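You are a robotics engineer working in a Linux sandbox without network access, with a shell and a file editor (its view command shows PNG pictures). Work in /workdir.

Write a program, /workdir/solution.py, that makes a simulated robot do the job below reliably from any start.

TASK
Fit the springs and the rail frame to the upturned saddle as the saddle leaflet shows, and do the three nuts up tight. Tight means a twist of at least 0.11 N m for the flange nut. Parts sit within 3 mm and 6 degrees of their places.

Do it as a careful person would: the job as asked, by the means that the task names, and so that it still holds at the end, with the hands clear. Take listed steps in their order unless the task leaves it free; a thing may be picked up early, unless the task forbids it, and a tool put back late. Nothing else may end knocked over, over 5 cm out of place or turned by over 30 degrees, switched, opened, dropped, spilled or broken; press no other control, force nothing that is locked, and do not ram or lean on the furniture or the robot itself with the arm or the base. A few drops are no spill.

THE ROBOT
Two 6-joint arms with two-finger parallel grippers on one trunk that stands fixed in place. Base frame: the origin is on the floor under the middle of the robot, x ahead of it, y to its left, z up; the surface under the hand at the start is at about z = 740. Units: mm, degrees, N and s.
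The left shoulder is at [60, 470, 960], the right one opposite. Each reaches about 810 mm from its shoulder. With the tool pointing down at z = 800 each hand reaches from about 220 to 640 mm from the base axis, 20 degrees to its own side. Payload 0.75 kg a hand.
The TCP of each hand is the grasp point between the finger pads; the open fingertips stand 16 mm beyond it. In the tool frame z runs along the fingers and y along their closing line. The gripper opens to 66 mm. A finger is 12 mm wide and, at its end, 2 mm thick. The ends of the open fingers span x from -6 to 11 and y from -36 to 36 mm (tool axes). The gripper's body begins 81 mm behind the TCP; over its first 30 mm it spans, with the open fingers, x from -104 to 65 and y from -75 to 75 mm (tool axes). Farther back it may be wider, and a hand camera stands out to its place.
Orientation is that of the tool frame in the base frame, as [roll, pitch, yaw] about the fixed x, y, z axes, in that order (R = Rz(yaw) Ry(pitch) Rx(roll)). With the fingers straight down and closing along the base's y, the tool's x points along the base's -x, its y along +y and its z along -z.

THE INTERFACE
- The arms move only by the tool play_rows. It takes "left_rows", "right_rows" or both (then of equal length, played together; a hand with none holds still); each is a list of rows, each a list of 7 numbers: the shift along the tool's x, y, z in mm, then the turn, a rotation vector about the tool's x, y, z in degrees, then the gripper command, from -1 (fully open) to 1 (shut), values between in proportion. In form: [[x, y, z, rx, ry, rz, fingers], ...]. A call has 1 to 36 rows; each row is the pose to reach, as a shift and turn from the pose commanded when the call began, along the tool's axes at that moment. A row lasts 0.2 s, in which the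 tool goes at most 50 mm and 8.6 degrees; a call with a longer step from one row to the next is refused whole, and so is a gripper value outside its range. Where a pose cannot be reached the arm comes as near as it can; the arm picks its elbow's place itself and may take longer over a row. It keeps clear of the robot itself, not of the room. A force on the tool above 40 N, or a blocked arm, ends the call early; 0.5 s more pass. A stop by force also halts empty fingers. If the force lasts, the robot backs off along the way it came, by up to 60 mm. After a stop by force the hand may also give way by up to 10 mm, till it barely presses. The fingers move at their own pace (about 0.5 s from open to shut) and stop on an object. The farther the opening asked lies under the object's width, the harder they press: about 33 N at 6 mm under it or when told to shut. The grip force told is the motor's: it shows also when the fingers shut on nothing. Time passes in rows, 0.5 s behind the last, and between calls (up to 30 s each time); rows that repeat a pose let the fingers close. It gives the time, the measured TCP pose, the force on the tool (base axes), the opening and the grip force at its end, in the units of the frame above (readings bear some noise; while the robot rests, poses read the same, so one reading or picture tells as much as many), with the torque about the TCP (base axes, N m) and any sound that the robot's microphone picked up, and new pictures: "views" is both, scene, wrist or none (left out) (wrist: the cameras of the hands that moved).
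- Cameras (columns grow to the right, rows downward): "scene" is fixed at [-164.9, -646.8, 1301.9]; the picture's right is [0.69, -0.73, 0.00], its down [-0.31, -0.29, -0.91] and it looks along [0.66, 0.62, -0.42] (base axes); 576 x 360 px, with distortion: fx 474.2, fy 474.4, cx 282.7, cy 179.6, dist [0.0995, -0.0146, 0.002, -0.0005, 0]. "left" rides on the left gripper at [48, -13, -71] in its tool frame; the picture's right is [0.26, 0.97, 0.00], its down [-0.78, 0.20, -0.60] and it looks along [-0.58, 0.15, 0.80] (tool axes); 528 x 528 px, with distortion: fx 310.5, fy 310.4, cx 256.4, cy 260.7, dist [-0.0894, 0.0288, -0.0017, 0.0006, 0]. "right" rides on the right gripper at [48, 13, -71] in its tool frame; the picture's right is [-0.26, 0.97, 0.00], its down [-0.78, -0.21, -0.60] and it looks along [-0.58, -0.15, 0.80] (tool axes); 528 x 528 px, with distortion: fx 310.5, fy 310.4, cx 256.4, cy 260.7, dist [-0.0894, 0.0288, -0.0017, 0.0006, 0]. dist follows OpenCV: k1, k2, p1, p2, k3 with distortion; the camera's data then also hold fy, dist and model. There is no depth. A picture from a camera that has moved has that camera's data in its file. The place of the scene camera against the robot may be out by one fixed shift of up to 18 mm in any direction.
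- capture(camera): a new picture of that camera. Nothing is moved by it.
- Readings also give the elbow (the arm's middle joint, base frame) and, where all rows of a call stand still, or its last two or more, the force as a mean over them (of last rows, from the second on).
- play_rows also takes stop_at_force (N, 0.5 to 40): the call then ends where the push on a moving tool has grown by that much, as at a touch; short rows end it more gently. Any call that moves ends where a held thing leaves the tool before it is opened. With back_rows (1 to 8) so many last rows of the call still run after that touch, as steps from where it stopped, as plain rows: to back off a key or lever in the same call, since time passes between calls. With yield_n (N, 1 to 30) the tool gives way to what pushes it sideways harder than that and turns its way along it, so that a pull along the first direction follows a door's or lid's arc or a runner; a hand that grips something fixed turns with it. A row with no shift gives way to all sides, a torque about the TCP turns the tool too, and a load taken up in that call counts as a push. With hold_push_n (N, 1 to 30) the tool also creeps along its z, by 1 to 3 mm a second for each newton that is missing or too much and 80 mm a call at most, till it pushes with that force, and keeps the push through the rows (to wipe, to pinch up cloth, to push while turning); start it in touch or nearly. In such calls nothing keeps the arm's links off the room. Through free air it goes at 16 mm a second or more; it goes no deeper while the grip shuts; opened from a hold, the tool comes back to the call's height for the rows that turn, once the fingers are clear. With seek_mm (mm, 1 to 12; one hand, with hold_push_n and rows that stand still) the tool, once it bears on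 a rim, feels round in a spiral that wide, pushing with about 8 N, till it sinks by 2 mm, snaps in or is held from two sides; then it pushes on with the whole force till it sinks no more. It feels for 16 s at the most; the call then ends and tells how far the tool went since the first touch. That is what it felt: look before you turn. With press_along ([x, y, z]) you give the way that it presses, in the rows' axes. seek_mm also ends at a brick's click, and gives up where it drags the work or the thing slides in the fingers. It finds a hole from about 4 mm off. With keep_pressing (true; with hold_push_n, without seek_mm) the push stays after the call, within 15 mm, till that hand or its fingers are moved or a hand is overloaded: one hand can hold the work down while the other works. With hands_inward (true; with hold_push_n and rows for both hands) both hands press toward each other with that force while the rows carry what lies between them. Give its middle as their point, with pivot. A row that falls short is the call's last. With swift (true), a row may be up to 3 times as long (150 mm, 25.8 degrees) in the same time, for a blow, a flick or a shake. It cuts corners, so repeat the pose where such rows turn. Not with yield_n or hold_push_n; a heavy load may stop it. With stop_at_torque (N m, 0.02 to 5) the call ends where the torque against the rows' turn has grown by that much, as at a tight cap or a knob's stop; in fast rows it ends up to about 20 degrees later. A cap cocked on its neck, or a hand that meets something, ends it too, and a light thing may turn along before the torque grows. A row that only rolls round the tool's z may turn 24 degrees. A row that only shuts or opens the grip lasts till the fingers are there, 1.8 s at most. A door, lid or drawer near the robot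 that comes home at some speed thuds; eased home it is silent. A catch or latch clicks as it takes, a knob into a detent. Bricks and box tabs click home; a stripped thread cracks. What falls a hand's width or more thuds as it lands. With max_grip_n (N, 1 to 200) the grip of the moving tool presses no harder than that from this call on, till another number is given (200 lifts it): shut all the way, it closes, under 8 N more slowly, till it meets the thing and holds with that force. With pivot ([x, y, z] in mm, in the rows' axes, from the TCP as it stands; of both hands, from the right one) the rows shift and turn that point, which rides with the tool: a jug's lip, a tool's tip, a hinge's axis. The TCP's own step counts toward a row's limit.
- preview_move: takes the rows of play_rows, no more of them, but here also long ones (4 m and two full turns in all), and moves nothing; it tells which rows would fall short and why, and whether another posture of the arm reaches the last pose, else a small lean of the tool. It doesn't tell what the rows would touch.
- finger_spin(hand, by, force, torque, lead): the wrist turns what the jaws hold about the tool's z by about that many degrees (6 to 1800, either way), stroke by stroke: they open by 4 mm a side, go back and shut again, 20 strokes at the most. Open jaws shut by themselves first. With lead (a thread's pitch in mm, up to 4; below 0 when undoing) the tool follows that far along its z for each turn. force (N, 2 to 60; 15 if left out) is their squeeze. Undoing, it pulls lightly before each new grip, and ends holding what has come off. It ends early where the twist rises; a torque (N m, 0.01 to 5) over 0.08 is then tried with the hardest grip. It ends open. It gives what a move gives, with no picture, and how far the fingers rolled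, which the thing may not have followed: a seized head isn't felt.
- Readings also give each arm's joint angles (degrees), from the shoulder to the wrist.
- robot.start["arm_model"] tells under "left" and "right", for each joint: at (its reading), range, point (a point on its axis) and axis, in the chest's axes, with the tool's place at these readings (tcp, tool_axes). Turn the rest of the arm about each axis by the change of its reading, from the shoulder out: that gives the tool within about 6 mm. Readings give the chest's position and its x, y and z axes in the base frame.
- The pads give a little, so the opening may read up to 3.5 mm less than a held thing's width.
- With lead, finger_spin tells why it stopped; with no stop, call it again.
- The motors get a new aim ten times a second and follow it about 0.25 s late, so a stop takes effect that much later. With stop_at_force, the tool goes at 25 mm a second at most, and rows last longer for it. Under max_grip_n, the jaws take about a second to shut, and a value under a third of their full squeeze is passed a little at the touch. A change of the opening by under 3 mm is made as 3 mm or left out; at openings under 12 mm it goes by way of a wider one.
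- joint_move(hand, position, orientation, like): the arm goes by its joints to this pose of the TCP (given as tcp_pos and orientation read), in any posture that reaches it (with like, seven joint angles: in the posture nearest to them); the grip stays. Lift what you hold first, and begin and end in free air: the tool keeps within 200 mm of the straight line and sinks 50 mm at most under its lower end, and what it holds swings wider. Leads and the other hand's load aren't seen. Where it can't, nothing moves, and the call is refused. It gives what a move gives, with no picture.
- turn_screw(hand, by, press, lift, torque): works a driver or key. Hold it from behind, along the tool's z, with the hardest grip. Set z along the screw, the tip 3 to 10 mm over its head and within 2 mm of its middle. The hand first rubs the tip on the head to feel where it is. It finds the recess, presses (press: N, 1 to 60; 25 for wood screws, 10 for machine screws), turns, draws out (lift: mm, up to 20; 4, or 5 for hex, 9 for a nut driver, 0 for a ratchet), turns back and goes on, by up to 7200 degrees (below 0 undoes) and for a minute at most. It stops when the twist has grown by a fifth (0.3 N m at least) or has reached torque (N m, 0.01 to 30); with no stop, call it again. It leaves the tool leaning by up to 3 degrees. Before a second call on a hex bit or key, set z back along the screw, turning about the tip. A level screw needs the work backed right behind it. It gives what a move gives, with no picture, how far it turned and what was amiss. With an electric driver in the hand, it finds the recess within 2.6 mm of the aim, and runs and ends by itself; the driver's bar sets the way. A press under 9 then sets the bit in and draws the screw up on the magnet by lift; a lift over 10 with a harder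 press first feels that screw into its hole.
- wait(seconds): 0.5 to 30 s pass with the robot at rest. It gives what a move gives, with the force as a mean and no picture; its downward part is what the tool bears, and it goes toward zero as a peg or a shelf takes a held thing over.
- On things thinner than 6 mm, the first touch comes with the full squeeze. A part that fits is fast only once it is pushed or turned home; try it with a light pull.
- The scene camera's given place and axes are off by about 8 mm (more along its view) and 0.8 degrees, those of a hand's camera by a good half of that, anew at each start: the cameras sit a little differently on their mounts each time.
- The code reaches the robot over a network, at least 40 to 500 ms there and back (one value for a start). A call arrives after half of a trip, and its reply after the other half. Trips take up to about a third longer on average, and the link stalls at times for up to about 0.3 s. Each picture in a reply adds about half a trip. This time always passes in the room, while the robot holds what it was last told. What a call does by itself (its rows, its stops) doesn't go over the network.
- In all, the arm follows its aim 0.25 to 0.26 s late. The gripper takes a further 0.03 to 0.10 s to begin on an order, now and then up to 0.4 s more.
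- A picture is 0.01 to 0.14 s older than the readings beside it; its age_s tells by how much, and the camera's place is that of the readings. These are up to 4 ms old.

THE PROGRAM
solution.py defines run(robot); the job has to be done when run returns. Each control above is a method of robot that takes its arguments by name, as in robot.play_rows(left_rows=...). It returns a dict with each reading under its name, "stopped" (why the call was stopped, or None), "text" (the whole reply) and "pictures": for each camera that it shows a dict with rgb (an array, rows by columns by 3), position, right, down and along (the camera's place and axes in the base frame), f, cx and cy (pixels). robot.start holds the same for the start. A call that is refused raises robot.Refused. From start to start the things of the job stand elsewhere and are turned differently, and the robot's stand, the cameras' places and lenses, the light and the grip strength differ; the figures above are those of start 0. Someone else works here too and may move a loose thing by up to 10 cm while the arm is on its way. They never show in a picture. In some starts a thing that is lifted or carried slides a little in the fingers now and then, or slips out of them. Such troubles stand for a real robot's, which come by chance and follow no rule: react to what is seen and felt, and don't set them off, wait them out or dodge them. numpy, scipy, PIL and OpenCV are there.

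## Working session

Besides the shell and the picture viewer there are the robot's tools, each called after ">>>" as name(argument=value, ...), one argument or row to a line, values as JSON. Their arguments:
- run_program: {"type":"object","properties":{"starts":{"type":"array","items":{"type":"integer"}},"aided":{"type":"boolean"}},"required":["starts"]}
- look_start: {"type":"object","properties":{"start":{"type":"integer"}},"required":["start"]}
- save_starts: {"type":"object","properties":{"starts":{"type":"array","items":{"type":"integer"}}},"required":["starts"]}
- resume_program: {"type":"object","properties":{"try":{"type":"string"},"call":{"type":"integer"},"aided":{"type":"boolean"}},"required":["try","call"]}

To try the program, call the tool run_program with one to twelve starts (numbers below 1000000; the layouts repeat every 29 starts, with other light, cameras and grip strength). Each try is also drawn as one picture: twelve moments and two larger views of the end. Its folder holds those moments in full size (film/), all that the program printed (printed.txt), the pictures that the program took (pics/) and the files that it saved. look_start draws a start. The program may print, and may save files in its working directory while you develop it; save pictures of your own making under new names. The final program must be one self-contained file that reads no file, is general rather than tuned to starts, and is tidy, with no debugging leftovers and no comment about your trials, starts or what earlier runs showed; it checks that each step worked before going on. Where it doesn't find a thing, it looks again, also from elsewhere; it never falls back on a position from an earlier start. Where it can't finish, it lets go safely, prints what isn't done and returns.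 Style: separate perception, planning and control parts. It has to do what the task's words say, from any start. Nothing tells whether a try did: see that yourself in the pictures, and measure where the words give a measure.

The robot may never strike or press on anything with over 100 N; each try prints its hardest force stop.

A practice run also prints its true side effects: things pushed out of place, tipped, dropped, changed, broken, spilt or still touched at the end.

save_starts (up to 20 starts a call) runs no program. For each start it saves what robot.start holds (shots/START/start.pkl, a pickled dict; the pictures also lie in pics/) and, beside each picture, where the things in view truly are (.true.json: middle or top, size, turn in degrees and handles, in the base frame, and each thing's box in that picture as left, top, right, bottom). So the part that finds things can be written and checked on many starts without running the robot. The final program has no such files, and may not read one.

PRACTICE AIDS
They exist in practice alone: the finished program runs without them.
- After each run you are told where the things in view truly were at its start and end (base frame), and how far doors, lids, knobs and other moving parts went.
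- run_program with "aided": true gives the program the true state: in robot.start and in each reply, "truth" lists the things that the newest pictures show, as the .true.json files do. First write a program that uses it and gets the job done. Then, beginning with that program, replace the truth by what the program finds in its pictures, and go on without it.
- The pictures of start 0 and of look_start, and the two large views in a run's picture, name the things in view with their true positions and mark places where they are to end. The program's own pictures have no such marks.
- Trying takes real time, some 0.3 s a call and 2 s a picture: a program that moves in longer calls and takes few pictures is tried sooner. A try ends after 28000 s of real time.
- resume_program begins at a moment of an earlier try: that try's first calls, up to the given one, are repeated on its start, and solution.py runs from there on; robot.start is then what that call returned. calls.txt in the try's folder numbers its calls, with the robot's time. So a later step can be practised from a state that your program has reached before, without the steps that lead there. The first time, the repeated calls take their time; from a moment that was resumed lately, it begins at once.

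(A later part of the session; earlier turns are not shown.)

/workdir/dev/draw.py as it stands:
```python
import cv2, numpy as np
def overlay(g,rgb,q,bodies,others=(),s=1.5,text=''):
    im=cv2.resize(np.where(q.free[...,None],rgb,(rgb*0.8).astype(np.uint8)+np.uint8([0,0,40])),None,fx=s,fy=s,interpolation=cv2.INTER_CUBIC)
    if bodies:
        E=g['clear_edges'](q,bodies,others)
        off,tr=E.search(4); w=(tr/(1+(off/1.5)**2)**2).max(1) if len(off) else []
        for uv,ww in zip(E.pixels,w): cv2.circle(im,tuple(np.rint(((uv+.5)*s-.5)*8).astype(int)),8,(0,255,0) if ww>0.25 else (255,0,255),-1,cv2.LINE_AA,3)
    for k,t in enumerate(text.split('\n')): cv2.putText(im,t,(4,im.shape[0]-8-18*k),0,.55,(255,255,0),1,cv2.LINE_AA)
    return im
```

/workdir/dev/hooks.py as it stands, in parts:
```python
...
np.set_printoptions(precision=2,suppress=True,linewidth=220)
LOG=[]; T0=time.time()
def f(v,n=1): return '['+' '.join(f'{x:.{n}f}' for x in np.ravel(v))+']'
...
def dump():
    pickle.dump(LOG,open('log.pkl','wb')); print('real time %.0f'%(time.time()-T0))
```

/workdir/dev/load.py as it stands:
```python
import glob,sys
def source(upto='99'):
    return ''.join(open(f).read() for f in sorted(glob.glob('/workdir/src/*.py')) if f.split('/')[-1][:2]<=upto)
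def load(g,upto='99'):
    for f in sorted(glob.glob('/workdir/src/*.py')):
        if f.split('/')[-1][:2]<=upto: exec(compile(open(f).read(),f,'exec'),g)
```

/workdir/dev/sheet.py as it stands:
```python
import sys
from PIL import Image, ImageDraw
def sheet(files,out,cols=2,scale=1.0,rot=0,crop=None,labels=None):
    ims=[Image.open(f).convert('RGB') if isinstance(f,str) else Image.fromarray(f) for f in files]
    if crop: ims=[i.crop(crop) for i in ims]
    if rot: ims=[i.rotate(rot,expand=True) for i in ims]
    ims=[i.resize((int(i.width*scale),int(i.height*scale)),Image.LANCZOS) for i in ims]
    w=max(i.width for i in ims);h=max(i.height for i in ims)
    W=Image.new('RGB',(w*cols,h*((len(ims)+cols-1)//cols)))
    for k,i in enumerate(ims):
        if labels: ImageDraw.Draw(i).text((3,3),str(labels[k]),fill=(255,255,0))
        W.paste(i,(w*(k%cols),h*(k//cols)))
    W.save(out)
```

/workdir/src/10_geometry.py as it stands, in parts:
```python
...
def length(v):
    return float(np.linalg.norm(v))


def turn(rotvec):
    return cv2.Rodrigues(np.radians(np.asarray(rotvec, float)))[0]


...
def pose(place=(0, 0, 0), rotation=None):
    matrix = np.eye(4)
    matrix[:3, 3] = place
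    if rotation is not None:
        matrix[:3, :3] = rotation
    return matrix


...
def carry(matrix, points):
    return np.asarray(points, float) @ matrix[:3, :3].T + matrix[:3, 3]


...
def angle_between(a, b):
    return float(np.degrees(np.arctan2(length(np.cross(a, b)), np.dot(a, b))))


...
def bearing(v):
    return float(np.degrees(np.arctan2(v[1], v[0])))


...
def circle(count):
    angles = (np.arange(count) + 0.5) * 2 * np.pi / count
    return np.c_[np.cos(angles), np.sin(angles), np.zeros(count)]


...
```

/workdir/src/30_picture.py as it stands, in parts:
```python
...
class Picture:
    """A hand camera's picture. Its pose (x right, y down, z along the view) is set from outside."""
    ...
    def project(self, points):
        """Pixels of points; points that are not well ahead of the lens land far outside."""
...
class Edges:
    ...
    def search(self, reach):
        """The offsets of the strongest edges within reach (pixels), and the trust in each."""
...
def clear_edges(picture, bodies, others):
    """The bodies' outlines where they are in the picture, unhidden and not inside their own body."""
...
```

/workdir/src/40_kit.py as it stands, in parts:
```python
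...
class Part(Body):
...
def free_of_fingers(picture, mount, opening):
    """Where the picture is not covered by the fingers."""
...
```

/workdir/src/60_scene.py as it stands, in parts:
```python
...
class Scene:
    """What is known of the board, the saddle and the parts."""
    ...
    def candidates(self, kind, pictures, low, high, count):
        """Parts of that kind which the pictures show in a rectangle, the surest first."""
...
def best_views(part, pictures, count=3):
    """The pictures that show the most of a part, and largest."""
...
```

>>> run_program(
  starts=[0,3,7,16],
)

```text
start 0: the program ran to its end; ended at 36 s after 15 calls; force stops 0; side effects: none; picture: runs/007_start0/film.png
truly, at the start (base frame, mm): spring cup middle [385.0, 200.0, 761.0], turned -90.0 degrees; spring cup middle [385.0, 340.0, 757.0], turned -90.0 degrees; large coil spring middle [301.0, 238.0, 770.0], turned 24.0 degrees; spring cup middle [460.0, 200.0, 761.0], turned -90.0 degrees; spring cup middle [460.0, 340.0, 757.0], turned -90.0 degrees; large coil spring middle [596.0, 147.0, 779.0], turned -131.0 degrees; small nose spring middle [609.0, -37.0, 769.0], turned -138.0 degrees; rail frame middle [400.0, -257.0, 764.0], turned 131.0 degrees; cross brace middle [550.0, 295.0, 760.0], turned -90.0 degrees; flange nut middle [555.0, -167.0, 762.0], turned -90.0 degrees; flange nut middle [555.0, -229.0, 762.0], turned -90.0 degrees; flange nut middle [555.0, -291.0, 762.0], turned -90.0 degrees; saddle top middle [455.0, 15.0, 805.0], turned -90.0 degrees; saddle board middle [480.0, 10.0, 764.0], turned -90.0 degrees
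truly, at the end (base frame, mm): spring cup middle [385.0, 200.0, 761.0], turned -90.0 degrees; spring cup middle [385.0, 340.0, 757.0], turned -90.0 degrees; large coil spring middle [301.0, 238.0, 770.0], turned 24.0 degrees; spring cup middle [460.0, 200.0, 761.0], turned -90.0 degrees; spring cup middle [460.0, 340.0, 757.0], turned -90.0 degrees; large coil spring middle [596.0, 147.0, 779.0], turned -131.0 degrees; small nose spring middle [609.0, -37.0, 769.0], turned -138.0 degrees; rail frame middle [400.0, -257.0, 764.0], turned 131.0 degrees; cross brace middle [550.0, 295.0, 760.0], turned -90.0 degrees; flange nut middle [555.0, -167.0, 762.0], turned -90.0 degrees; flange nut middle [555.0, -229.0, 762.0], turned -90.0 degrees; flange nut middle [555.0, -291.0, 762.0], turned -90.0 degrees; cage nut middle [590.0, -515.0, 761.0], turned -90.0 degrees; cage nut middle [590.0, -580.0, 761.0], turned -90.0 degrees; saddle top middle [455.0, 15.0, 805.0], turned -90.0 degrees
0.1] |u| 0.4 sd [0.33 0.32 0.28] wood 0.29
  l t=10 tip [17.0 167.6 202.5] err [0.7 1.0 -0.2 0.1 0.3 -0.1] q [-33 -43 43 -1 89 1] sag [-0.08 -1.18 0.02 -0.02 -0.45 -0.12] F [2 -2 0] op 66.1 gf 0.0
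  see#2 left share 0.80 n 352 d [-0.3 1.3 -0.1 0.0 -0.0 0.0] |u| 0.6 sd [0.50 0.40 0.22] wood 0.30
  l t=13 tip [24.1 324.7 205.7] err [-0.1 0.8 -2.0 -0.0 -0.1 -0.1] q [-16 -53 60 -1 87 0] sag [-0.17 -1.11 -0.48 -0.05 0.05 -0.31] F [6 -1 0] op 66.1 gf 0.0
  see#3 left share 0.97 n 112 d [0.5 0.2 -0.3 0.1 -0.0 -0.0] |u| 0.5 sd [0.95 0.77 0.42] wood 0.29
  l t=16 tip [-153.8 337.7 209.6] err [-0.2 -1.9 2.0 -0.2 -0.7 0.2] q [-24 -86 104 -1 75 -0] sag [0.24 -0.62 -0.58 -0.14 0.40 0.30] F [4 -2 0] op 66.1 gf 0.0
  see#4 left share 0.90 n 160 d [0.0 0.2 0.3 -0.0 0.1 -0.0] |u| 0.4 sd [0.91 0.71 0.96] wood 0.29
left mount [-0.1 0.3 -0.4 -0.1 0.2 0.4] offset [-0.58 0.33 -0.24 1.36 1.39 -0.42]
  l t=18 tip [-177.9 369.9 243.8] err [-2.0 0.7 2.5 -0.2 0.0 0.0] q [-20 -97 108 -2 78 -20] sag [0.09 -0.07 -0.57 0.01 -0.08 0.15] F [-4 2 -1] op 66.1 gf 0.1
right board at [484.4 8.4 749.1] mount [5.9 1.9 -4.9 -0.4 0.2 0.0]
  see#5 right share 0.74 n 670 d [0.0 -0.0 0.0 -0.0 -0.0 -0.0] |u| 0.1 sd [0.37 0.34 0.27] wood 0.27
  r t=24 tip [-120.6 -152.1 194.3] err [-1.3 -1.4 -8.3 -0.6 0.6 -0.0] q [47 -55 65 -0 86 1] sag [0.01 -0.94 -0.88 -0.01 0.50 -0.02] F [2 2 -1] op 66.1 gf 0.0
  see#6 right share 0.65 n 486 d [2.4 -0.2 0.2 -0.1 -0.0 -0.0] |u| 1.1 sd [0.45 0.43 0.39] wood 0.27
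  r t=27 tip [11.1 -100.1 186.4] err [-1.1 0.2 1.4 -0.3 0.1 0.0] q [41 -37 37 -0 81 -1] sag [-0.14 -1.03 -0.43 0.18 -0.14 -0.16] F [-5 -5 -3] op 66.1 gf 0.1
  see#7 right share 0.77 n 388 d [0.2 -1.0 0.8 0.0 -0.1 0.0] |u| 0.7 sd [0.39 0.37 0.38] wood 0.27
  r t=30 tip [33.2 -260.2 201.0] err [1.3 -1.5 -1.4 -0.1 0.2 -0.0] q [26 -42 41 0 96 -0] sag [0.08 -1.41 -0.04 0.17 -0.40 0.02] F [-3 -2 -2] op 66.1 gf 0.1
  see#8 right share 0.74 n 229 d [-0.2 -0.4 0.2 0.1 -0.0 -0.1] |u| 0.6 sd [0.66 0.82 0.29] wood 0.27
  r t=33 tip [-136.6 -319.5 204.7] err [0.3 1.1 2.5 0.5 -0.6 -0.1] q [29 -78 96 0 77 -0] sag [0.01 -0.90 -0.10 0.05 -0.06 -0.10] F [-0 0 -1] op 66.1 gf 0.0
  see#9 right share 0.87 n 175 d [-0.0 -0.1 -0.1 -0.0 0.0 -0.0] |u| 0.1 sd [0.89 0.70 1.01] wood 0.26
right mount [5.9 1.7 -5.0 -0.4 0.2 -0.0] offset [-0.04 0.40 -0.67 0.03 -0.10 0.21]
  r t=36 tip [-184.4 -390.5 241.4] err [-2.0 -0.5 1.2 0.1 -0.4 0.0] q [20 -97 109 0 79 20] sag [-0.05 -0.18 -0.50 0.06 0.02 -0.12] F [-2 -1 0] op 66.1 gf 0.1
real time 42

start 3: the program ran to its end; ended at 39 s after 15 calls; force stops 0; side effects: none; picture: runs/007_start3/film.png
truly, at the start (base frame, mm): spring cup middle [385.0, 250.0, 761.0], turned -90.0 degrees; spring cup middle [385.0, 390.0, 757.0], turned -90.0 degrees; large coil spring middle [313.0, 443.0, 770.0], turned 91.0 degrees; spring cup middle [460.0, 250.0, 761.0], turned -90.0 degrees; spring cup middle [460.0, 390.0, 757.0], turned -90.0 degrees; large coil spring middle [460.0, 320.0, 779.0], turned -90.0 degrees; small nose spring middle [301.0, 27.0, 751.0], turned -90.0 degrees; rail frame middle [425.0, -199.0, 773.0], turned -98.0 degrees; cross brace middle [550.0, 345.0, 760.0], turned -90.0 degrees; flange nut middle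 [555.0, -117.0, 762.0], turned -90.0 degrees; flange nut middle [555.0, -179.0, 762.0], turned -90.0 degrees; flange nut middle [555.0, -241.0, 762.0], turned -90.0 degrees; saddle top middle [455.0, 65.0, 805.0], turned -90.0 degrees; saddle board middle [480.0, 60.0, 764.0], turned -90.0 degrees
truly, at the end (base frame, mm): spring cup middle [385.0, 250.0, 761.0], turned -90.0 degrees; spring cup middle [385.0, 390.0, 757.0], turned -90.0 degrees; large coil spring middle [313.0, 443.0, 770.0], turned 91.0 degrees; spring cup middle [460.0, 250.0, 761.0], turned -90.0 degrees; spring cup middle [460.0, 390.0, 757.0], turned -90.0 degrees; large coil spring middle [460.0, 320.0, 779.0], turned -90.0 degrees; small nose spring middle [301.0, 27.0, 751.0], turned -90.0 degrees; rail frame middle [425.0, -199.0, 773.0], turned -98.0 degrees; cross brace middle [550.0, 345.0, 760.0], turned -90.0 degrees; flange nut middle [555.0, -117.0, 762.0], turned -90.0 degrees; flange nut middle [555.0, -179.0, 762.0], turned -90.0 degrees; cage nut middle [590.0, -465.0, 761.0], turned -90.0 degrees; saddle top middle [455.0, 65.0, 805.0], turned -90.0 degrees; cage nut middle [590.0, -530.0, 761.0], turned -90.0 degrees; dust shield middle [655.0, -465.0, 759.0], turned -90.0 degrees; worn pulley middle [600.0, -605.0, 761.0], turned -90.0 degrees
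 -0.1] |u| 1.1 sd [0.37 0.46 0.33] wood 0.25
  l t=11 tip [15.5 161.5 198.2] err [-0.0 -0.1 -1.2 0.1 0.3 0.2] q [-29 -50 55 -4 82 -1] sag [-0.05 -1.27 -0.04 -0.02 -0.44 -0.08] F [2 -1 0] op 66.0 gf 0.0
  see#2 left share 0.78 n 344 d [0.1 1.7 0.7 -0.1 -0.1 0.0] |u| 1.2 sd [0.52 0.40 0.21] wood 0.26
  l t=14 tip [24.6 319.7 202.4] err [-0.1 0.8 -1.6 -0.1 -0.0 0.1] q [-10 -56 65 -4 84 -1] sag [-0.17 -1.24 -0.40 0.04 -0.06 -0.11] F [3 0 -0] op 66.0 gf 0.0
  see#3 left share 0.98 n 116 d [0.3 -0.7 0.8 -0.1 -0.2 -0.1] |u| 0.9 sd [0.86 0.80 0.37] wood 0.25
  l t=18 tip [-153.1 332.7 206.9] err [1.3 -0.1 3.2 -0.2 -1.1 -0.1] q [-15 -89 108 -4 73 -1] sag [-0.12 -0.53 -0.43 -0.12 0.37 -0.11] F [-1 1 -2] op 66.0 gf 0.0
  see#4 left share 0.97 n 115 d [0.1 -0.4 0.1 -0.2 -0.0 0.1] |u| 0.6 sd [1.08 0.79 1.27] wood 0.26
left mount [2.0 -2.5 -3.6 -0.2 -0.0 0.0] offset [-1.14 0.25 0.46 3.66 1.67 0.80]
  l t=20 tip [-175.1 315.0 243.1] err [-1.7 -0.5 1.7 0.0 0.2 0.0] q [-20 -97 107 -4 77 -22] sag [0.08 -0.31 -0.28 -0.07 -0.18 0.08] F [-3 0 -2] op 66.0 gf 0.1
right board at [474.5 66.0 749.0] mount [1.3 1.4 4.7 -0.2 -0.2 -0.1]
  see#5 right share 0.79 n 666 d [-0.0 -0.0 -0.0 -0.0 -0.0 0.0] |u| 0.0 sd [0.30 0.31 0.25] wood 0.32
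  r t=27 tip [-121.6 -157.0 203.6] err [-1.0 -2.4 -9.1 -0.8 0.6 -0.1] q [51 -47 51 -0 93 0] sag [0.06 -0.85 -1.14 0.09 0.44 -0.06] F [-6 -6 -4] op 66.0 gf 0.0
  see#6 right share 0.74 n 531 d [4.5 -1.0 0.0 -0.5 -0.6 0.0] |u| 2.2 sd [0.39 0.35 0.30] wood 0.31
  r t=30 tip [-1.2 -116.5 185.2] err [-0.1 1.6 0.5 -0.0 0.0 0.1] q [45 -39 40 0 74 -2] sag [-0.06 -1.19 -0.42 0.10 0.01 -0.06] F [1 0 1] op 66.0 gf 0.0
  see#7 right share 0.79 n 403 d [-0.1 1.1 0.1 0.1 0.0 0.0] |u| 0.6 sd [0.29 0.30 0.39] wood 0.32
  r t=33 tip [15.2 -273.5 207.0] err [0.1 -1.5 -0.9 -0.1 0.3 -0.1] q [30 -46 48 0 89 -2] sag [0.12 -1.31 -0.38 0.02 -0.23 -0.00] F [5 3 1] op 66.0 gf 0.0
  see#8 right share 0.85 n 234 d [0.6 0.1 0.2 0.1 -0.0 0.0] |u| 0.5 sd [0.57 0.67 0.31] wood 0.31
  r t=36 tip [-136.8 -325.1 216.4] err [0.5 1.5 3.9 0.4 -0.9 0.2] q [36 -75 90 0 80 -2] sag [-0.13 -0.71 -0.32 0.19 0.13 -0.14] F [1 1 -0] op 66.0 gf 0.1
  see#9 right share 0.91 n 206 d [-0.1 -0.7 -0.2 -0.1 0.1 -0.0] |u| 0.5 sd [0.74 0.64 0.89] wood 0.31
right mount [1.4 1.4 4.8 -0.2 -0.3 -0.1] offset [1.54 0.24 -0.26 -0.28 -0.30 2.07]
  r t=39 tip [-181.4 -446.4 242.4] err [-2.0 -0.8 1.4 0.3 -0.0 -0.0] q [19 -97 108 1 79 16] sag [0.08 -0.16 -0.53 -0.04 -0.10 0.06] F [-1 -0 1] op 66.0 gf 0.1
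real time 43

start 7: the program ran to its end; ended at 35 s after 15 calls; force stops 0; side effects: none; picture: runs/007_start7/film.png
truly, at the start (base frame, mm): spring cup middle [435.0, 200.0, 761.0], turned -90.0 degrees; spring cup middle [435.0, 340.0, 757.0], turned -90.0 degrees; large coil spring middle [435.0, 270.0, 779.0], turned -90.0 degrees; spring cup middle [510.0, 200.0, 761.0], turned -90.0 degrees; spring cup middle [510.0, 340.0, 757.0], turned -90.0 degrees; large coil spring middle [354.0, 223.0, 770.0], turned 103.0 degrees; small nose spring middle [483.0, 258.0, 769.0], turned 170.0 degrees; rail frame middle [482.0, -266.0, 764.0], turned 177.0 degrees; cross brace middle [600.0, 295.0, 760.0], turned -90.0 degrees; flange nut middle [605.0, -167.0, 762.0], turned -90.0 degrees; flange nut middle [605.0, -229.0, 762.0], turned -90.0 degrees; flange nut middle [605.0, -291.0, 762.0], turned -90.0 degrees; saddle top middle [505.0, 15.0, 805.0], turned -90.0 degrees; saddle board middle [530.0, 10.0, 764.0], turned -90.0 degrees
truly, at the end (base frame, mm): spring cup middle [435.0, 200.0, 761.0], turned -90.0 degrees; spring cup middle [435.0, 340.0, 757.0], turned -90.0 degrees; large coil spring middle [435.0, 270.0, 779.0], turned -90.0 degrees; spring cup middle [510.0, 200.0, 761.0], turned -90.0 degrees; spring cup middle [510.0, 340.0, 757.0], turned -90.0 degrees; large coil spring middle [354.0, 223.0, 770.0], turned 103.0 degrees; small nose spring middle [483.0, 258.0, 769.0], turned 170.0 degrees; rail frame middle [482.0, -266.0, 764.0], turned 177.0 degrees; cross brace middle [600.0, 295.0, 760.0], turned -90.0 degrees; flange nut middle [605.0, -167.0, 762.0], turned -90.0 degrees; flange nut middle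 [605.0, -229.0, 762.0], turned -90.0 degrees; flange nut middle [605.0, -291.0, 762.0], turned -90.0 degrees; cage nut middle [640.0, -515.0, 761.0], turned -90.0 degrees
0.3 -0.1 0.2] |u| 3.1 sd [0.34 0.45 0.32] wood 0.30
  l t=10 tip [-9.6 176.4 181.6] err [-1.8 0.8 0.4 -0.1 0.2 0.1] q [-28 -45 51 -6 78 -1] sag [-0.14 -0.86 -0.74 0.15 0.14 -0.15] F [3 -2 0] op 66.0 gf 0.2
  see#2 left share 0.83 n 372 d [-0.3 1.7 0.2 0.0 -0.2 -0.2] |u| 1.6 sd [0.34 0.36 0.31] wood 0.29
  l t=12 tip [12.8 324.3 194.0] err [0.1 -0.3 -0.3 0.3 0.1 0.1] q [-13 -44 47 -6 91 -2] sag [-0.01 -1.06 -0.47 -0.11 -0.09 0.04] F [2 -0 0] op 66.0 gf 0.0
  see#3 left share 0.96 n 121 d [0.5 -0.0 0.8 0.0 -0.2 -0.0] |u| 0.7 sd [0.73 0.78 0.40] wood 0.28
  l t=15 tip [-149.9 333.8 200.9] err [0.6 -0.2 2.4 -0.1 -0.5 0.2] q [-18 -73 90 -6 81 -2] sag [0.00 -0.71 -0.41 -0.14 0.03 0.24] F [-2 0 -2] op 66.0 gf 0.0
  see#4 left share 0.98 n 117 d [0.3 0.1 0.3 -0.1 -0.0 0.1] |u| 0.6 sd [1.04 0.70 1.30] wood 0.28
left mount [5.8 -3.6 -8.7 -0.2 -0.2 0.1] offset [-0.95 0.07 -0.68 6.02 -3.16 1.50]
  l t=18 tip [-246.9 357.5 239.5] err [-0.9 -0.3 1.1 -0.3 -0.1 -0.4] q [-20 -97 108 -6 82 -23] sag [-0.04 -0.36 -0.50 0.10 0.01 -0.21] F [0 -1 0] op 66.0 gf 0.0
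right board at [531.4 9.3 748.9] mount [2.6 0.6 -7.4 0.3 -0.1 0.3]
  see#5 right share 0.85 n 650 d [-0.1 -0.3 -0.1 -0.0 0.1 0.0] |u| 1.3 sd [0.30 0.31 0.25] wood 0.29
  r t=23 tip [-127.6 -152.1 192.1] err [-2.5 -2.1 -8.4 -0.9 1.2 0.0] q [43 -48 54 0 91 4] sag [0.02 -1.11 -0.60 -0.06 -0.31 0.04] F [1 0 -1] op 66.0 gf 0.0
  see#6 right share 0.79 n 507 d [4.3 -1.8 0.2 -0.9 -0.6 0.0] |u| 1.4 sd [0.35 0.38 0.28] wood 0.29
  r t=26 tip [-3.7 -107.0 175.0] err [0.8 0.4 1.6 0.2 -0.2 -0.1] q [38 -37 39 1 72 1] sag [0.05 -1.07 -0.41 -0.09 -0.25 -0.00] F [-9 -7 -4] op 66.0 gf 0.1
  see#7 right share 0.84 n 367 d [0.1 0.3 0.2 -0.0 -0.0 -0.0] |u| 0.5 sd [0.29 0.30 0.36] wood 0.30
  r t=29 tip [13.6 -263.5 195.4] err [0.4 1.7 -0.3 -0.1 -0.2 0.2] q [24 -40 40 1 90 1] sag [-0.16 -1.26 -0.13 0.08 -0.23 0.03] F [2 2 0] op 66.0 gf 0.0
  see#8 right share 0.80 n 208 d [-0.4 -0.1 0.1 -0.0 0.1 0.0] |u| 0.4 sd [0.57 0.67 0.29] wood 0.28
  r t=32 tip [-142.5 -319.6 201.9] err [-1.5 0.1 1.6 0.3 -0.5 -0.4] q [26 -72 88 1 78 1] sag [-0.22 -0.57 -0.70 -0.04 0.23 -0.41] F [-1 -0 -2] op 66.0 gf 0.0
  see#9 right share 0.91 n 170 d [0.0 -0.3 -0.4 -0.1 0.1 0.0] |u| 0.3 sd [0.89 0.67 1.01] wood 0.29
right mount [2.6 0.6 -7.4 0.3 -0.1 0.3] offset [0.46 0.08 -0.09 -1.02 0.15 -0.94]
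  r t=34 tip [-229.9 -391.8 243.2] err [-0.7 -1.5 2.3 0.1 -0.5 0.2] q [19 -97 108 1 79 20] sag [-0.05 0.06 -0.80 0.07 0.17 -0.05] F [-4 -1 -2] op 66.0 gf 0.1
real time 40

start 16: the program ran to its end; ended at 37 s after 15 calls; force stops 0; side effects: none; picture: runs/007_start16/film.png
truly, at the start (base frame, mm): spring cup middle [335.0, 50.0, 761.0], turned -90.0 degrees; spring cup middle [335.0, 190.0, 757.0], turned -90.0 degrees; large coil spring middle [279.0, 254.0, 774.0], turned -86.0 degrees; spring cup middle [410.0, 50.0, 761.0], turned -90.0 degrees; spring cup middle [410.0, 190.0, 757.0], turned -90.0 degrees; large coil spring middle [253.0, -92.0, 770.0], turned -54.0 degrees; small nose spring middle [259.0, 123.0, 760.0], turned -41.0 degrees; rail frame middle [357.0, -483.0, 763.0], turned -12.0 degrees; cross brace middle [500.0, 145.0, 760.0], turned -90.0 degrees; flange nut middle [505.0, -317.0, 762.0], turned -90.0 degrees; flange nut middle [505.0, -379.0, 762.0], turned -90.0 degrees; flange nut middle [505.0, -441.0, 762.0], turned -90.0 degrees; saddle top middle [405.0, -135.0, 805.0], turned -90.0 degrees; saddle board middle [430.0, -140.0, 764.0], turned -90.0 degrees; saddle leaflet middle [700.0, -415.0, 873.0], turned -90.0 degrees; orange t-shirt middle [737.0, -85.0, 766.0], its own corners (two of the hem, then the upper outer ends) [[714.0, -30.0, 746.0], [761.0, -55.0, 742.0], [703.0, -94.0, 741.0], [883.0, -83.0, 747.0]], the middle of its top edge [775.0, -124.0, 742.0], 20% lying open
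truly, at the end (base frame, mm): spring cup middle [335.0, 50.0, 761.0], turned -90.0 degrees; spring cup middle [335.0, 190.0, 757.0], turned -90.0 degrees; large coil spring middle [279.0, 254.0, 774.0], turned -86.0 degrees; spring cup middle [410.0, 50.0, 761.0], turned -90.0 degrees; spring cup middle [410.0, 190.0, 757.0], turned -90.0 degrees; large coil spring middle [253.0, -92.0, 770.0], turned -54.0 degrees; small nose spring middle [259.0, 123.0, 760.0], turned -41.0 degrees; rail frame middle [357.0, -483.0, 763.0], turned -12.0 degrees; cross brace middle [500.0, 145.0, 760.0], turned -90.0 degrees; flange nut middle [505.0, -317.0, 762.0], turned -90.0 degrees; flange nut middle [505.0, -379.0, 762.0], turned -90.0 degrees; flange nut middle [505.0, -441.0, 762.0], turned -90.0 degrees; saddle board middle [430.0, -140.0, 764.0], turned -90.0 degrees; saddle top middle [405.0, -135.0, 805.0], turned -90.0 degrees; saddle leaflet middle [700.0, -415.0, 873.0], turned -90.0 degrees; cage nut middle [540.0, -665.0, 761.0], turned -90.0 degrees
2 0.5 0.0] |u| 3.6 sd [0.31 0.23 0.22] wood 0.20
  l t=10 tip [9.2 201.0 188.1] err [3.3 0.0 1.3 -0.3 -0.2 0.3] q [-47 -46 49 3 77 0] sag [-0.11 -1.21 -0.45 0.01 0.11 0.24] F [5 -5 3] op 66.0 gf 0.1
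  see#2 left share 0.86 n 370 d [3.5 1.3 3.4 0.3 -0.5 0.1] |u| 4.0 sd [0.42 0.43 0.28] wood 0.21
  l t=12 tip [30.1 337.7 206.4] err [-1.2 1.5 1.5 0.0 0.0 -0.2] q [-34 -50 53 2 93 1] sag [-0.18 -0.78 -0.88 0.00 0.06 -0.01] F [-3 1 -2] op 66.0 gf 0.0
  see#3 left share 0.99 n 99 d [-1.5 0.6 -1.0 0.1 0.3 -0.0] |u| 1.3 sd [0.95 0.70 1.12] wood 0.19
  l t=16 tip [-138.5 351.8 206.8] err [2.3 -2.5 1.7 -0.4 -0.5 0.0] q [-48 -77 92 2 80 -0] sag [-0.12 -0.92 -0.36 -0.11 0.27 0.12] F [2 -1 0] op 66.0 gf 0.0
  see#4 left share 0.78 n 500 d [-2.2 -1.6 -0.6 -0.2 0.3 -0.1] |u| 1.7 sd [0.62 0.54 0.95] wood 0.20
left mount [1.3 6.8 -2.7 -0.0 -0.1 -0.1] offset [1.45 0.19 -0.46 -2.52 -1.14 -0.11]
  l t=19 tip [-133.6 508.3 242.2] err [-4.1 -0.8 3.1 -0.2 -0.3 -0.2] q [-23 -99 107 3 82 -23] sag [0.33 0.08 -0.62 -0.03 -0.14 0.38] F [-4 1 -4] op 66.0 gf 0.2
right board at [423.9 -137.0 748.8] mount [0.1 -2.9 5.2 -0.2 -0.2 0.2]
  see#5 right share 0.82 n 694 d [0.0 0.0 0.0 0.0 0.0 -0.0] |u| 0.3 sd [0.32 0.33 0.20] wood 0.23
  r t=25 tip [-130.7 -150.0 209.9] err [-2.6 -1.9 -3.4 -0.5 0.5 -0.0] q [38 -83 101 -1 77 2] sag [-0.05 -0.49 -0.68 0.06 0.00 -0.07] F [-3 -2 -3] op 66.0 gf 0.0
  see#6 right share 0.76 n 521 d [1.9 -1.1 -0.6 0.1 -0.0 -0.0] |u| 0.7 sd [0.40 0.42 0.34] wood 0.23
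  r t=28 tip [41.1 -67.0 210.2] err [0.7 -1.0 -3.1 -0.3 0.4 -0.1] q [33 -47 48 -1 93 1] sag [0.07 -0.98 -0.47 0.12 -0.26 -0.04] F [-4 -4 -2] op 66.0 gf 0.0
  see#7 right share 0.84 n 344 d [-0.3 -0.0 0.5 -0.1 -0.1 -0.0] |u| 0.9 sd [0.47 0.52 0.30] wood 0.23
  r t=31 tip [24.6 -249.0 212.9] err [0.7 0.5 -0.2 0.4 -0.2 0.2] q [12 -65 77 -1 82 0] sag [0.18 -0.94 -0.54 -0.18 0.06 0.31] F [3 1 1] op 66.0 gf 0.1
  see#8 right share 0.73 n 224 d [-0.1 0.2 0.0 0.1 -0.1 -0.0] |u| 0.5 sd [0.71 0.79 0.28] wood 0.23
  r t=34 tip [-147.0 -304.7 217.0] err [-0.3 0.8 3.9 -0.1 -0.7 -0.0] q [7 -99 115 -1 78 1] sag [-0.17 -0.16 -0.39 -0.03 -0.15 -0.13] F [-1 -0 0] op 66.0 gf 0.2
  see#9 right share 0.73 n 148 d [-0.2 0.6 -0.2 0.2 0.1 0.0] |u| 0.6 sd [0.78 0.84 0.86] wood 0.23
right mount [0.1 -2.9 5.2 -0.2 -0.2 0.2] offset [-0.15 -0.15 0.20 1.20 1.04 -0.61]
  r t=36 tip [-124.6 -241.1 237.8] err [0.9 0.0 -3.2 -0.3 0.6 0.2] q [21 -95 107 -1 78 21] sag [-0.14 -0.90 -0.35 0.02 -0.11 0.07] F [2 0 -1] op 66.0 gf 0.0
real time 42
```

```bash
cd /workdir; python - <<'E'
s=open('dev/hooks.py').read()
s=s.replace("LOG=[]; T0=time.time()","""LOG=[]; T0=time.time(); _out=None
_print=print
def print(*a):
    global _out
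    if _out is None: _out=open('trace.txt','w',buffering=1)
    _print(*a,file=_out)""")
s=s.replace("print('real time %.0f'%(time.time()-T0))","_print('real time %.0f'%(time.time()-T0))")
open('dev/hooks.py','w').write(s)
E
cat > dev/off.py <<'E'
import sys,time,pickle,json,glob; sys.path.insert(0,'/workdir/dev')
import load; load.load(globals(),'99')
from draw import overlay
from sheet import sheet
from hooks import f
np.set_printoptions(precision=2,suppress=True,linewidth=200)
def rundir(r): return sorted(glob.glob(f'/workdir/runs/{r}*'))[-1]
def getlog(r): return pickle.load(open(rundir(r)+'/log.pkl','rb'))
def mkpic(e):
    d=dict(e['data']); d['rgb']=cv2.imdecode(d['rgb'],1); q=Picture(d); q.rgb=d['rgb']; q.pose=e['pose']; q.wood=e['wood']; q.n=e['n']; q.placed=e['placed']; q.side=e['side']
    q.free=free_of_fingers(q,e['mount'],e['opening']); q.e=e; return q
def pics(r,ns=None): return [mkpic(e) for e in getlog(r) if e['kind']=='see' and (ns is None or e['n'] in ns)]
def truth(k):
    T={}
    for fn in glob.glob(f'/workdir/shots/{k%29}/pics/*.true.json'):
        for t in json.load(open(fn))['things']: T[(t['name'],tuple(t['centre']))]=t
    B=[np.array(c) for n,c in T if n=='saddle board'][0]; B[2]=749
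    return [(n,np.array(c)-B,t['yaw'],t['tilt']) for (n,c),t in T.items()]
KINDS={k.name:k for k in (LOWER_CUP,UPPER_CUP,LARGE_SPRING,NOSE_SPRING,FRAME,BRACE,NUT)}
E
cat > tmp/t2.py <<'E'
from off import *
for r in sys.argv[1:]:
    Ps=pics(r); S=Scene(); T=truth(int(r.split('start')[1])); print(r)
    for kind,cnt in ((LOWER_CUP,6),(LARGE_SPRING,4),(NOSE_SPRING,5),(FRAME,2),(BRACE,2),(NUT,5)):
        t0=time.time(); C=S.candidates(kind,Ps,S.LOW,S.HIGH,cnt); print(' ',kind.name,'%.1fs'%(time.time()-t0))
        for tot,sh,sc,p in C:
            c=carry(p.pose,(0,0,kind.height/2)); n,tc,ty,tt=min(T,key=lambda t:length(t[1]-c))
            print(f'     {tot:.2f} share {sh:.2f} score {sc:.2f} {f(c)} tilt {angle_between(p.pose[:3,2],Z_AXIS):.0f} yaw {bearing(p.pose[:3,0]):.0f} | {n} {f(c-tc)} {ty} {tt}')
E
PYTHONPATH=dev python tmp/t2.py 007_start3 007_start7 007_start16
```

```text
Traceback (most recent call last):
  File "/workdir/tmp/t2.py", line 1, in <module>
    from off import *
  File "/workdir/dev/off.py", line 2, in <module>
    import load; load.load(globals(),'99')
                 ~~~~~~~~~^^^^^^^^^^^^^^^^
  File "/workdir/dev/load.py", line 6, in load
    if f.split('/')[-1][:2]<=upto: exec(compile(open(f).read(),f,'exec'),g)
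                                   ~~~~^^^^^^^^^^^^^^^^^^^^^^^^^^^^^^^^^^^^
  File "/workdir/src/10_geometry.py", line 5, in <module>
    import cv2
ModuleNotFoundError: No module named 'cv2'
```

```bash
cd /workdir; echo $PYTHONPATH; cp tmp/t2.py dev/t_detect.py; python dev/t_detect.py 007_start3 007_start7 007_start16
```

```text
007_start3
  lower spring cup 1.1s
     1.43 share 0.94 score 0.98 [-94.9 190.0 12.5] tilt 1 yaw 0 | spring cup [0.1 0.0 0.5] -90.0 0
     1.28 share 0.78 score 1.00 [-95.3 330.1 14.4] tilt 2 yaw 0 | spring cup [-0.3 0.1 6.4] -90.0 180
     1.26 share 0.76 score 1.00 [-20.0 329.9 13.6] tilt 1 yaw 0 | spring cup [-0.0 -0.1 5.6] -90.0 180
     1.19 share 0.73 score 0.92 [-19.7 190.2 12.7] tilt 3 yaw -0 | spring cup [0.3 0.2 0.7] -90.0 0
     0.79 share 0.50 score 0.58 [-18.4 -86.3 14.6] tilt 3 yaw -0 | saddle board [-18.4 -86.3 -0.4] -90.0 0
     0.78 share 0.51 score 0.54 [-86.2 83.2 12.3] tilt 2 yaw -0 | spring cup [8.8 -106.8 0.3] -90.0 0
  large spring 3.7s
     0.81 share 0.57 score 0.48 [-20.2 260.5 30.0] tilt 1 yaw 0 | large coil spring [-0.2 0.5 0.0] -90.0 0
     0.81 share 0.52 score 0.57 [-166.6 384.9 17.4] tilt 1 yaw 0 | large coil spring [0.4 1.9 -3.6] 91.0 0
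     0.38 share 0.23 score 0.29 [-168.7 375.5 16.6] tilt 93 yaw -106 | large coil spring [-1.7 -7.5 -4.4] 91.0 0
     0.35 share 0.19 score 0.31 [-158.0 401.5 18.6] tilt 89 yaw 61 | large coil spring [9.0 18.5 -2.4] 91.0 0
     0.32 share 0.17 score 0.30 [-179.0 -31.9 22.2] tilt 6 yaw 0 | small nose spring [0.0 1.1 20.2] -90.0 90
  nose spring 2.9s
     0.69 share 0.44 score 0.50 [-169.9 396.2 17.7] tilt 12 yaw 1 | large coil spring [-2.9 13.2 -3.3] 91.0 0
     0.59 share 0.35 score 0.47 [-152.2 394.0 9.1] tilt 11 yaw -0 | large coil spring [14.8 11.0 -11.9] 91.0 0
     0.49 share 0.30 score 0.36 [-29.4 255.9 28.7] tilt 4 yaw 0 | large coil spring [-9.4 -4.1 -1.3] -90.0 0
     0.48 share 0.27 score 0.42 [-180.2 -36.8 5.9] tilt 93 yaw -179 | small nose spring [-1.2 -3.8 3.9] -90.0 90
     0.46 share 0.25 score 0.42 [-161.9 400.4 10.2] tilt 90 yaw 178 | large coil spring [5.1 17.4 -10.8] 91.0 0
     0.43 share 0.21 score 0.42 [-172.2 -23.8 11.0] tilt 1 yaw -0 | small nose spring [6.8 9.2 9.0] -90.0 90
     0.37 share 0.16 score 0.44 [-187.4 -30.2 14.5] tilt 3 yaw 0 | small nose spring [-8.4 2.8 12.5] -90.0 90
     0.35 share 0.18 score 0.34 [-174.8 394.9 8.5] tilt 91 yaw -150 | large coil spring [-7.8 11.9 -12.5] 91.0 0
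     0.34 share 0.19 score 0.31 [-166.2 -28.6 8.0] tilt 91 yaw -11 | small nose spring [12.8 4.4 6.0] -90.0 90
     0.26 share 0.09 score 0.33 [-145.0 395.1 8.6] tilt 90 yaw 150 | large coil spring [22.0 12.1 -12.4] 91.0 0
  rail frame 4.8s
     0.88 share 0.75 score 0.27 [-49.3 -249.3 37.6] tilt 17 yaw -9 | rail frame [5.7 9.7 13.6] -98.0 16
     0.27 share 0.13 score 0.28 [-229.3 324.8 48.7] tilt 7 yaw 4 | large coil spring [-62.3 -58.2 27.7] 91.0 0
     0.26 share 0.12 score 0.28 [-215.8 340.8 25.9] tilt 11 yaw 144 | large coil spring [-48.8 -42.2 4.9] 91.0 0
     0.24 share 0.10 score 0.27 [-23.7 3.2 46.6] tilt 8 yaw 10 | saddle top [1.3 -1.8 -9.4] -90.0 0
  cross brace 1.1s
     1.25 share 0.87 score 0.75 [70.5 285.3 11.5] tilt 3 yaw 90 | cross brace [0.5 0.3 0.5] -90.0 0
     0.45 share 0.17 score 0.55 [-219.1 -292.9 8.5] tilt 0 yaw 83 | rail frame [-164.1 -33.9 -15.5] -98.0 16
  flange nut 1.3s
     1.11 share 0.65 score 0.92 [75.1 -177.0 14.4] tilt 3 yaw -3 | flange nut [0.1 -0.0 1.4] -90.0 0
     1.10 share 0.68 score 0.85 [75.0 -301.3 14.2] tilt 7 yaw -2 | flange nut [-0.0 -0.3 1.2] -90.0 0
     1.10 share 0.65 score 0.89 [75.2 -239.4 14.3] tilt 5 yaw -1 | flange nut [0.2 -0.4 1.3] -90.0 0
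     0.92 share 0.53 score 0.79 [20.4 -164.4 9.3] tilt 4 yaw 3 | flange nut [-54.6 12.6 -3.7] -90.0 0
     0.90 share 0.54 score 0.73 [-24.1 -133.7 8.0] tilt 5 yaw -3 | flange nut [-99.1 43.3 -5.0] -90.0 0
007_start7
  lower spring cup 0.9s
     1.42 share 0.92 score 1.00 [-94.4 330.4 14.2] tilt 2 yaw -0 | spring cup [0.6 0.4 6.2] -90.0 180
     1.40 share 0.91 score 0.99 [-94.7 190.1 13.9] tilt 3 yaw 0 | spring cup [0.3 0.1 1.9] -90.0 0
     1.36 share 0.86 score 1.00 [-19.9 330.2 14.6] tilt 1 yaw -0 | spring cup [0.1 0.2 6.6] -90.0 180
     1.28 share 0.80 score 0.95 [-19.6 190.1 13.1] tilt 2 yaw -0 | spring cup [0.4 0.1 1.1] -90.0 0
     0.84 share 0.51 score 0.64 [-21.2 -87.5 17.2] tilt 4 yaw 0 | saddle board [-21.2 -87.5 2.2] -90.0 0
     0.81 share 0.53 score 0.56 [-87.3 79.1 17.7] tilt 2 yaw -0 | saddle top [-62.3 74.1 -38.3] -90.0 0
  large spring 3.9s
     0.81 share 0.58 score 0.47 [-93.6 260.1 26.7] tilt 2 yaw 0 | large coil spring [1.4 0.1 -3.3] -90.0 0
     0.80 share 0.51 score 0.59 [-175.7 210.8 19.1] tilt 6 yaw 0 | large coil spring [0.3 -2.2 -1.9] 103.0 0
     0.48 share 0.32 score 0.33 [-176.2 219.0 18.7] tilt 86 yaw 97 | large coil spring [-0.2 6.0 -2.3] 103.0 0
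     0.39 share 0.26 score 0.26 [-65.8 248.9 28.2] tilt 1 yaw 0 | small nose spring [-18.8 0.9 8.2] 170.0 0
     0.33 share 0.21 score 0.26 [-175.4 225.1 31.1] tilt 0 yaw -0 | large coil spring [0.6 12.1 10.1] 103.0 0
     0.33 share 0.18 score 0.30 [-174.5 197.7 15.2] tilt 85 yaw 100 | large coil spring [1.5 -15.3 -5.8] 103.0 0
     0.28 share 0.14 score 0.28 [-79.4 269.3 20.4] tilt 92 yaw -146 | large coil spring [15.6 9.3 -9.6] -90.0 0
     0.23 share 0.09 score 0.28 [-98.2 261.1 20.0] tilt 89 yaw 2 | large coil spring [-3.2 1.1 -10.0] -90.0 0
  nose spring 2.8s
     0.88 share 0.58 score 0.58 [-46.5 248.4 20.6] tilt 3 yaw 0 | small nose spring [0.5 0.4 0.6] 170.0 0
     0.58 share 0.37 score 0.42 [-79.1 261.7 18.1] tilt 1 yaw 0 | large coil spring [15.9 1.7 -11.9] -90.0 0
     0.53 share 0.28 score 0.49 [-97.2 252.2 21.3] tilt 4 yaw 0 | large coil spring [-2.2 -7.8 -8.7] -90.0 0
     0.52 share 0.32 score 0.39 [-96.5 269.8 21.6] tilt 3 yaw 0 | large coil spring [-1.5 9.8 -8.4] -90.0 0
     0.43 share 0.27 score 0.32 [-223.2 -282.5 8.1] tilt 91 yaw -133 | rail frame [-175.2 -6.5 -6.9] 177.0 10
     0.42 share 0.23 score 0.37 [-183.3 219.2 19.2] tilt 1 yaw 0 | large coil spring [-7.3 6.2 -1.8] 103.0 0
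     0.38 share 0.21 score 0.34 [186.5 -354.0 9.6] tilt 86 yaw 3 | flange nut [111.5 -53.0 -3.4] -90.0 0
     0.38 share 0.24 score 0.27 [-58.1 252.7 9.7] tilt 87 yaw 158 | small nose spring [-11.1 4.7 -10.3] 170.0 0
     0.32 share 0.19 score 0.27 [-96.7 246.9 9.1] tilt 91 yaw -60 | large coil spring [-1.7 -13.1 -20.9] -90.0 0
     0.32 share 0.17 score 0.29 [-103.3 261.0 11.6] tilt 90 yaw 90 | large coil spring [-8.3 1.0 -18.4] -90.0 0
  rail frame 4.2s
     0.98 share 0.80 score 0.37 [-35.5 -277.1 28.1] tilt 10 yaw -93 | rail frame [12.5 -1.1 13.1] 177.0 10
     0.25 share 0.10 score 0.30 [-25.6 2.2 47.8] tilt 13 yaw 10 | saddle top [-0.6 -2.8 -8.2] -90.0 0
     0.22 share 0.09 score 0.26 [-97.8 355.4 45.9] tilt 1 yaw 3 | spring cup [-2.8 25.4 37.9] -90.0 180
     0.18 share 0.04 score 0.29 [-131.4 336.9 30.7] tilt 6 yaw 21 | spring cup [-36.4 6.9 22.7] -90.0 180
  cross brace 0.8s
     1.32 share 0.92 score 0.81 [70.4 285.4 12.0] tilt 3 yaw 90 | cross brace [0.4 0.4 1.0] -90.0 0
     0.43 share 0.04 score 0.78 [-215.2 -373.0 2.5] tilt 1 yaw 92 | rail frame [-167.2 -97.0 -12.5] 177.0 10
  flange nut 1.2s
     1.16 share 0.69 score 0.95 [75.2 -177.0 14.7] tilt 3 yaw -2 | flange nut [0.2 -0.0 1.7] -90.0 0
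     1.15 share 0.67 score 0.95 [75.1 -239.3 14.5] tilt 3 yaw -1 | flange nut [0.1 -0.3 1.5] -90.0 0
     1.13 share 0.67 score 0.91 [75.1 -301.2 14.2] tilt 5 yaw -2 | flange nut [0.1 -0.2 1.2] -90.0 0
     0.54 share 0.32 score 0.45 [196.0 334.7 3.3] tilt 3 yaw -3 | cross brace [126.0 49.7 -7.7] -90.0 0
     0.54 share 0.30 score 0.48 [194.8 370.0 9.3] tilt 4 yaw -13 | cross brace [124.8 85.0 -1.7] -90.0 0Traceback (most recent call last):
  File "/workdir/dev/t_detect.py", line 3, in <module>
    Ps=pics(r); S=Scene(); T=truth(int(r.split('start')[1])); print(r)
                             ~~~~~^^^^^^^^^^^^^^^^^^^^^^^^^^
  File "/workdir/dev/off.py", line 18, in truth
    return [(n,np.array(c)-B,t['yaw'],t['tilt']) for (n,c),t in T.items()]
                             ~^^^^^^^
KeyError: 'yaw'
```

```bash
cd /workdir; sed -i "s/t\['yaw'\],t\['tilt'\]/t.get('yaw'),t.get('tilt')/" dev/off.py; cat >> dev/off.py <<'E'
def zoom(q,bodies,others,c,r,size=300,text=''):
    d=length(q.eye-c); u=q.project(np.array(c,float)); s=size/(2*310*r/d)
    M=np.array([[s,0,size/2-s*u[0]],[0,s,size/2-s*u[1]]]); im=cv2.warpAffine(q.rgb,M,(size,size),flags=cv2.INTER_CUBIC)
    if bodies:
        E=clear_edges(q,bodies,others); off,tr=E.search(4)
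        for k in range(len(off)):
            w=tr[k]/(1+(off[k]/1.5)**2)**2; p=M@np.r_[E.pixels[k],1]
            cv2.circle(im,tuple(np.rint(p*8).astype(int)),10,(0,255,0) if w.max()>.25 else (255,0,255),-1,cv2.LINE_AA,3)
            if tr[k,0]>0.3: cv2.line(im,tuple(np.rint(p*8).astype(int)),tuple(np.rint(M@np.r_[E.pixels[k]+off[k,0]*E.across[k],1]*8).astype(int)),(255,0,0),1,cv2.LINE_AA,3)
    cv2.putText(im,f'{q.n} d{d:.0f} {text}',(3,14),0,.45,(255,255,0),1,cv2.LINE_AA); return im
E
cat > dev/t_spring.py <<'E'
from off import *
ims=[]
for r in ['007_start3','007_start7','007_start0']:
    Ps=pics(r); S=Scene(); T=truth(int(r.split('start')[1]))
    for n,c,yaw,tilt in T:
        if 'spring' in n and 'cup' not in n:
            k=LARGE_SPRING if 'large' in n else NOSE_SPRING
            R=np.eye(3) if tilt<45 else turn(90*Y_AXIS)
            p=Part(k,pose(c-R[:,2]*k.height/2,R))
            for q in best_views(p,Ps,2): ims.append(zoom(q,[p],[],c,k.height*.75,280))
sheet(ims,'/workdir/tmp/a.png',6)
E
python dev/t_spring.py
```

```text
(no output)
```

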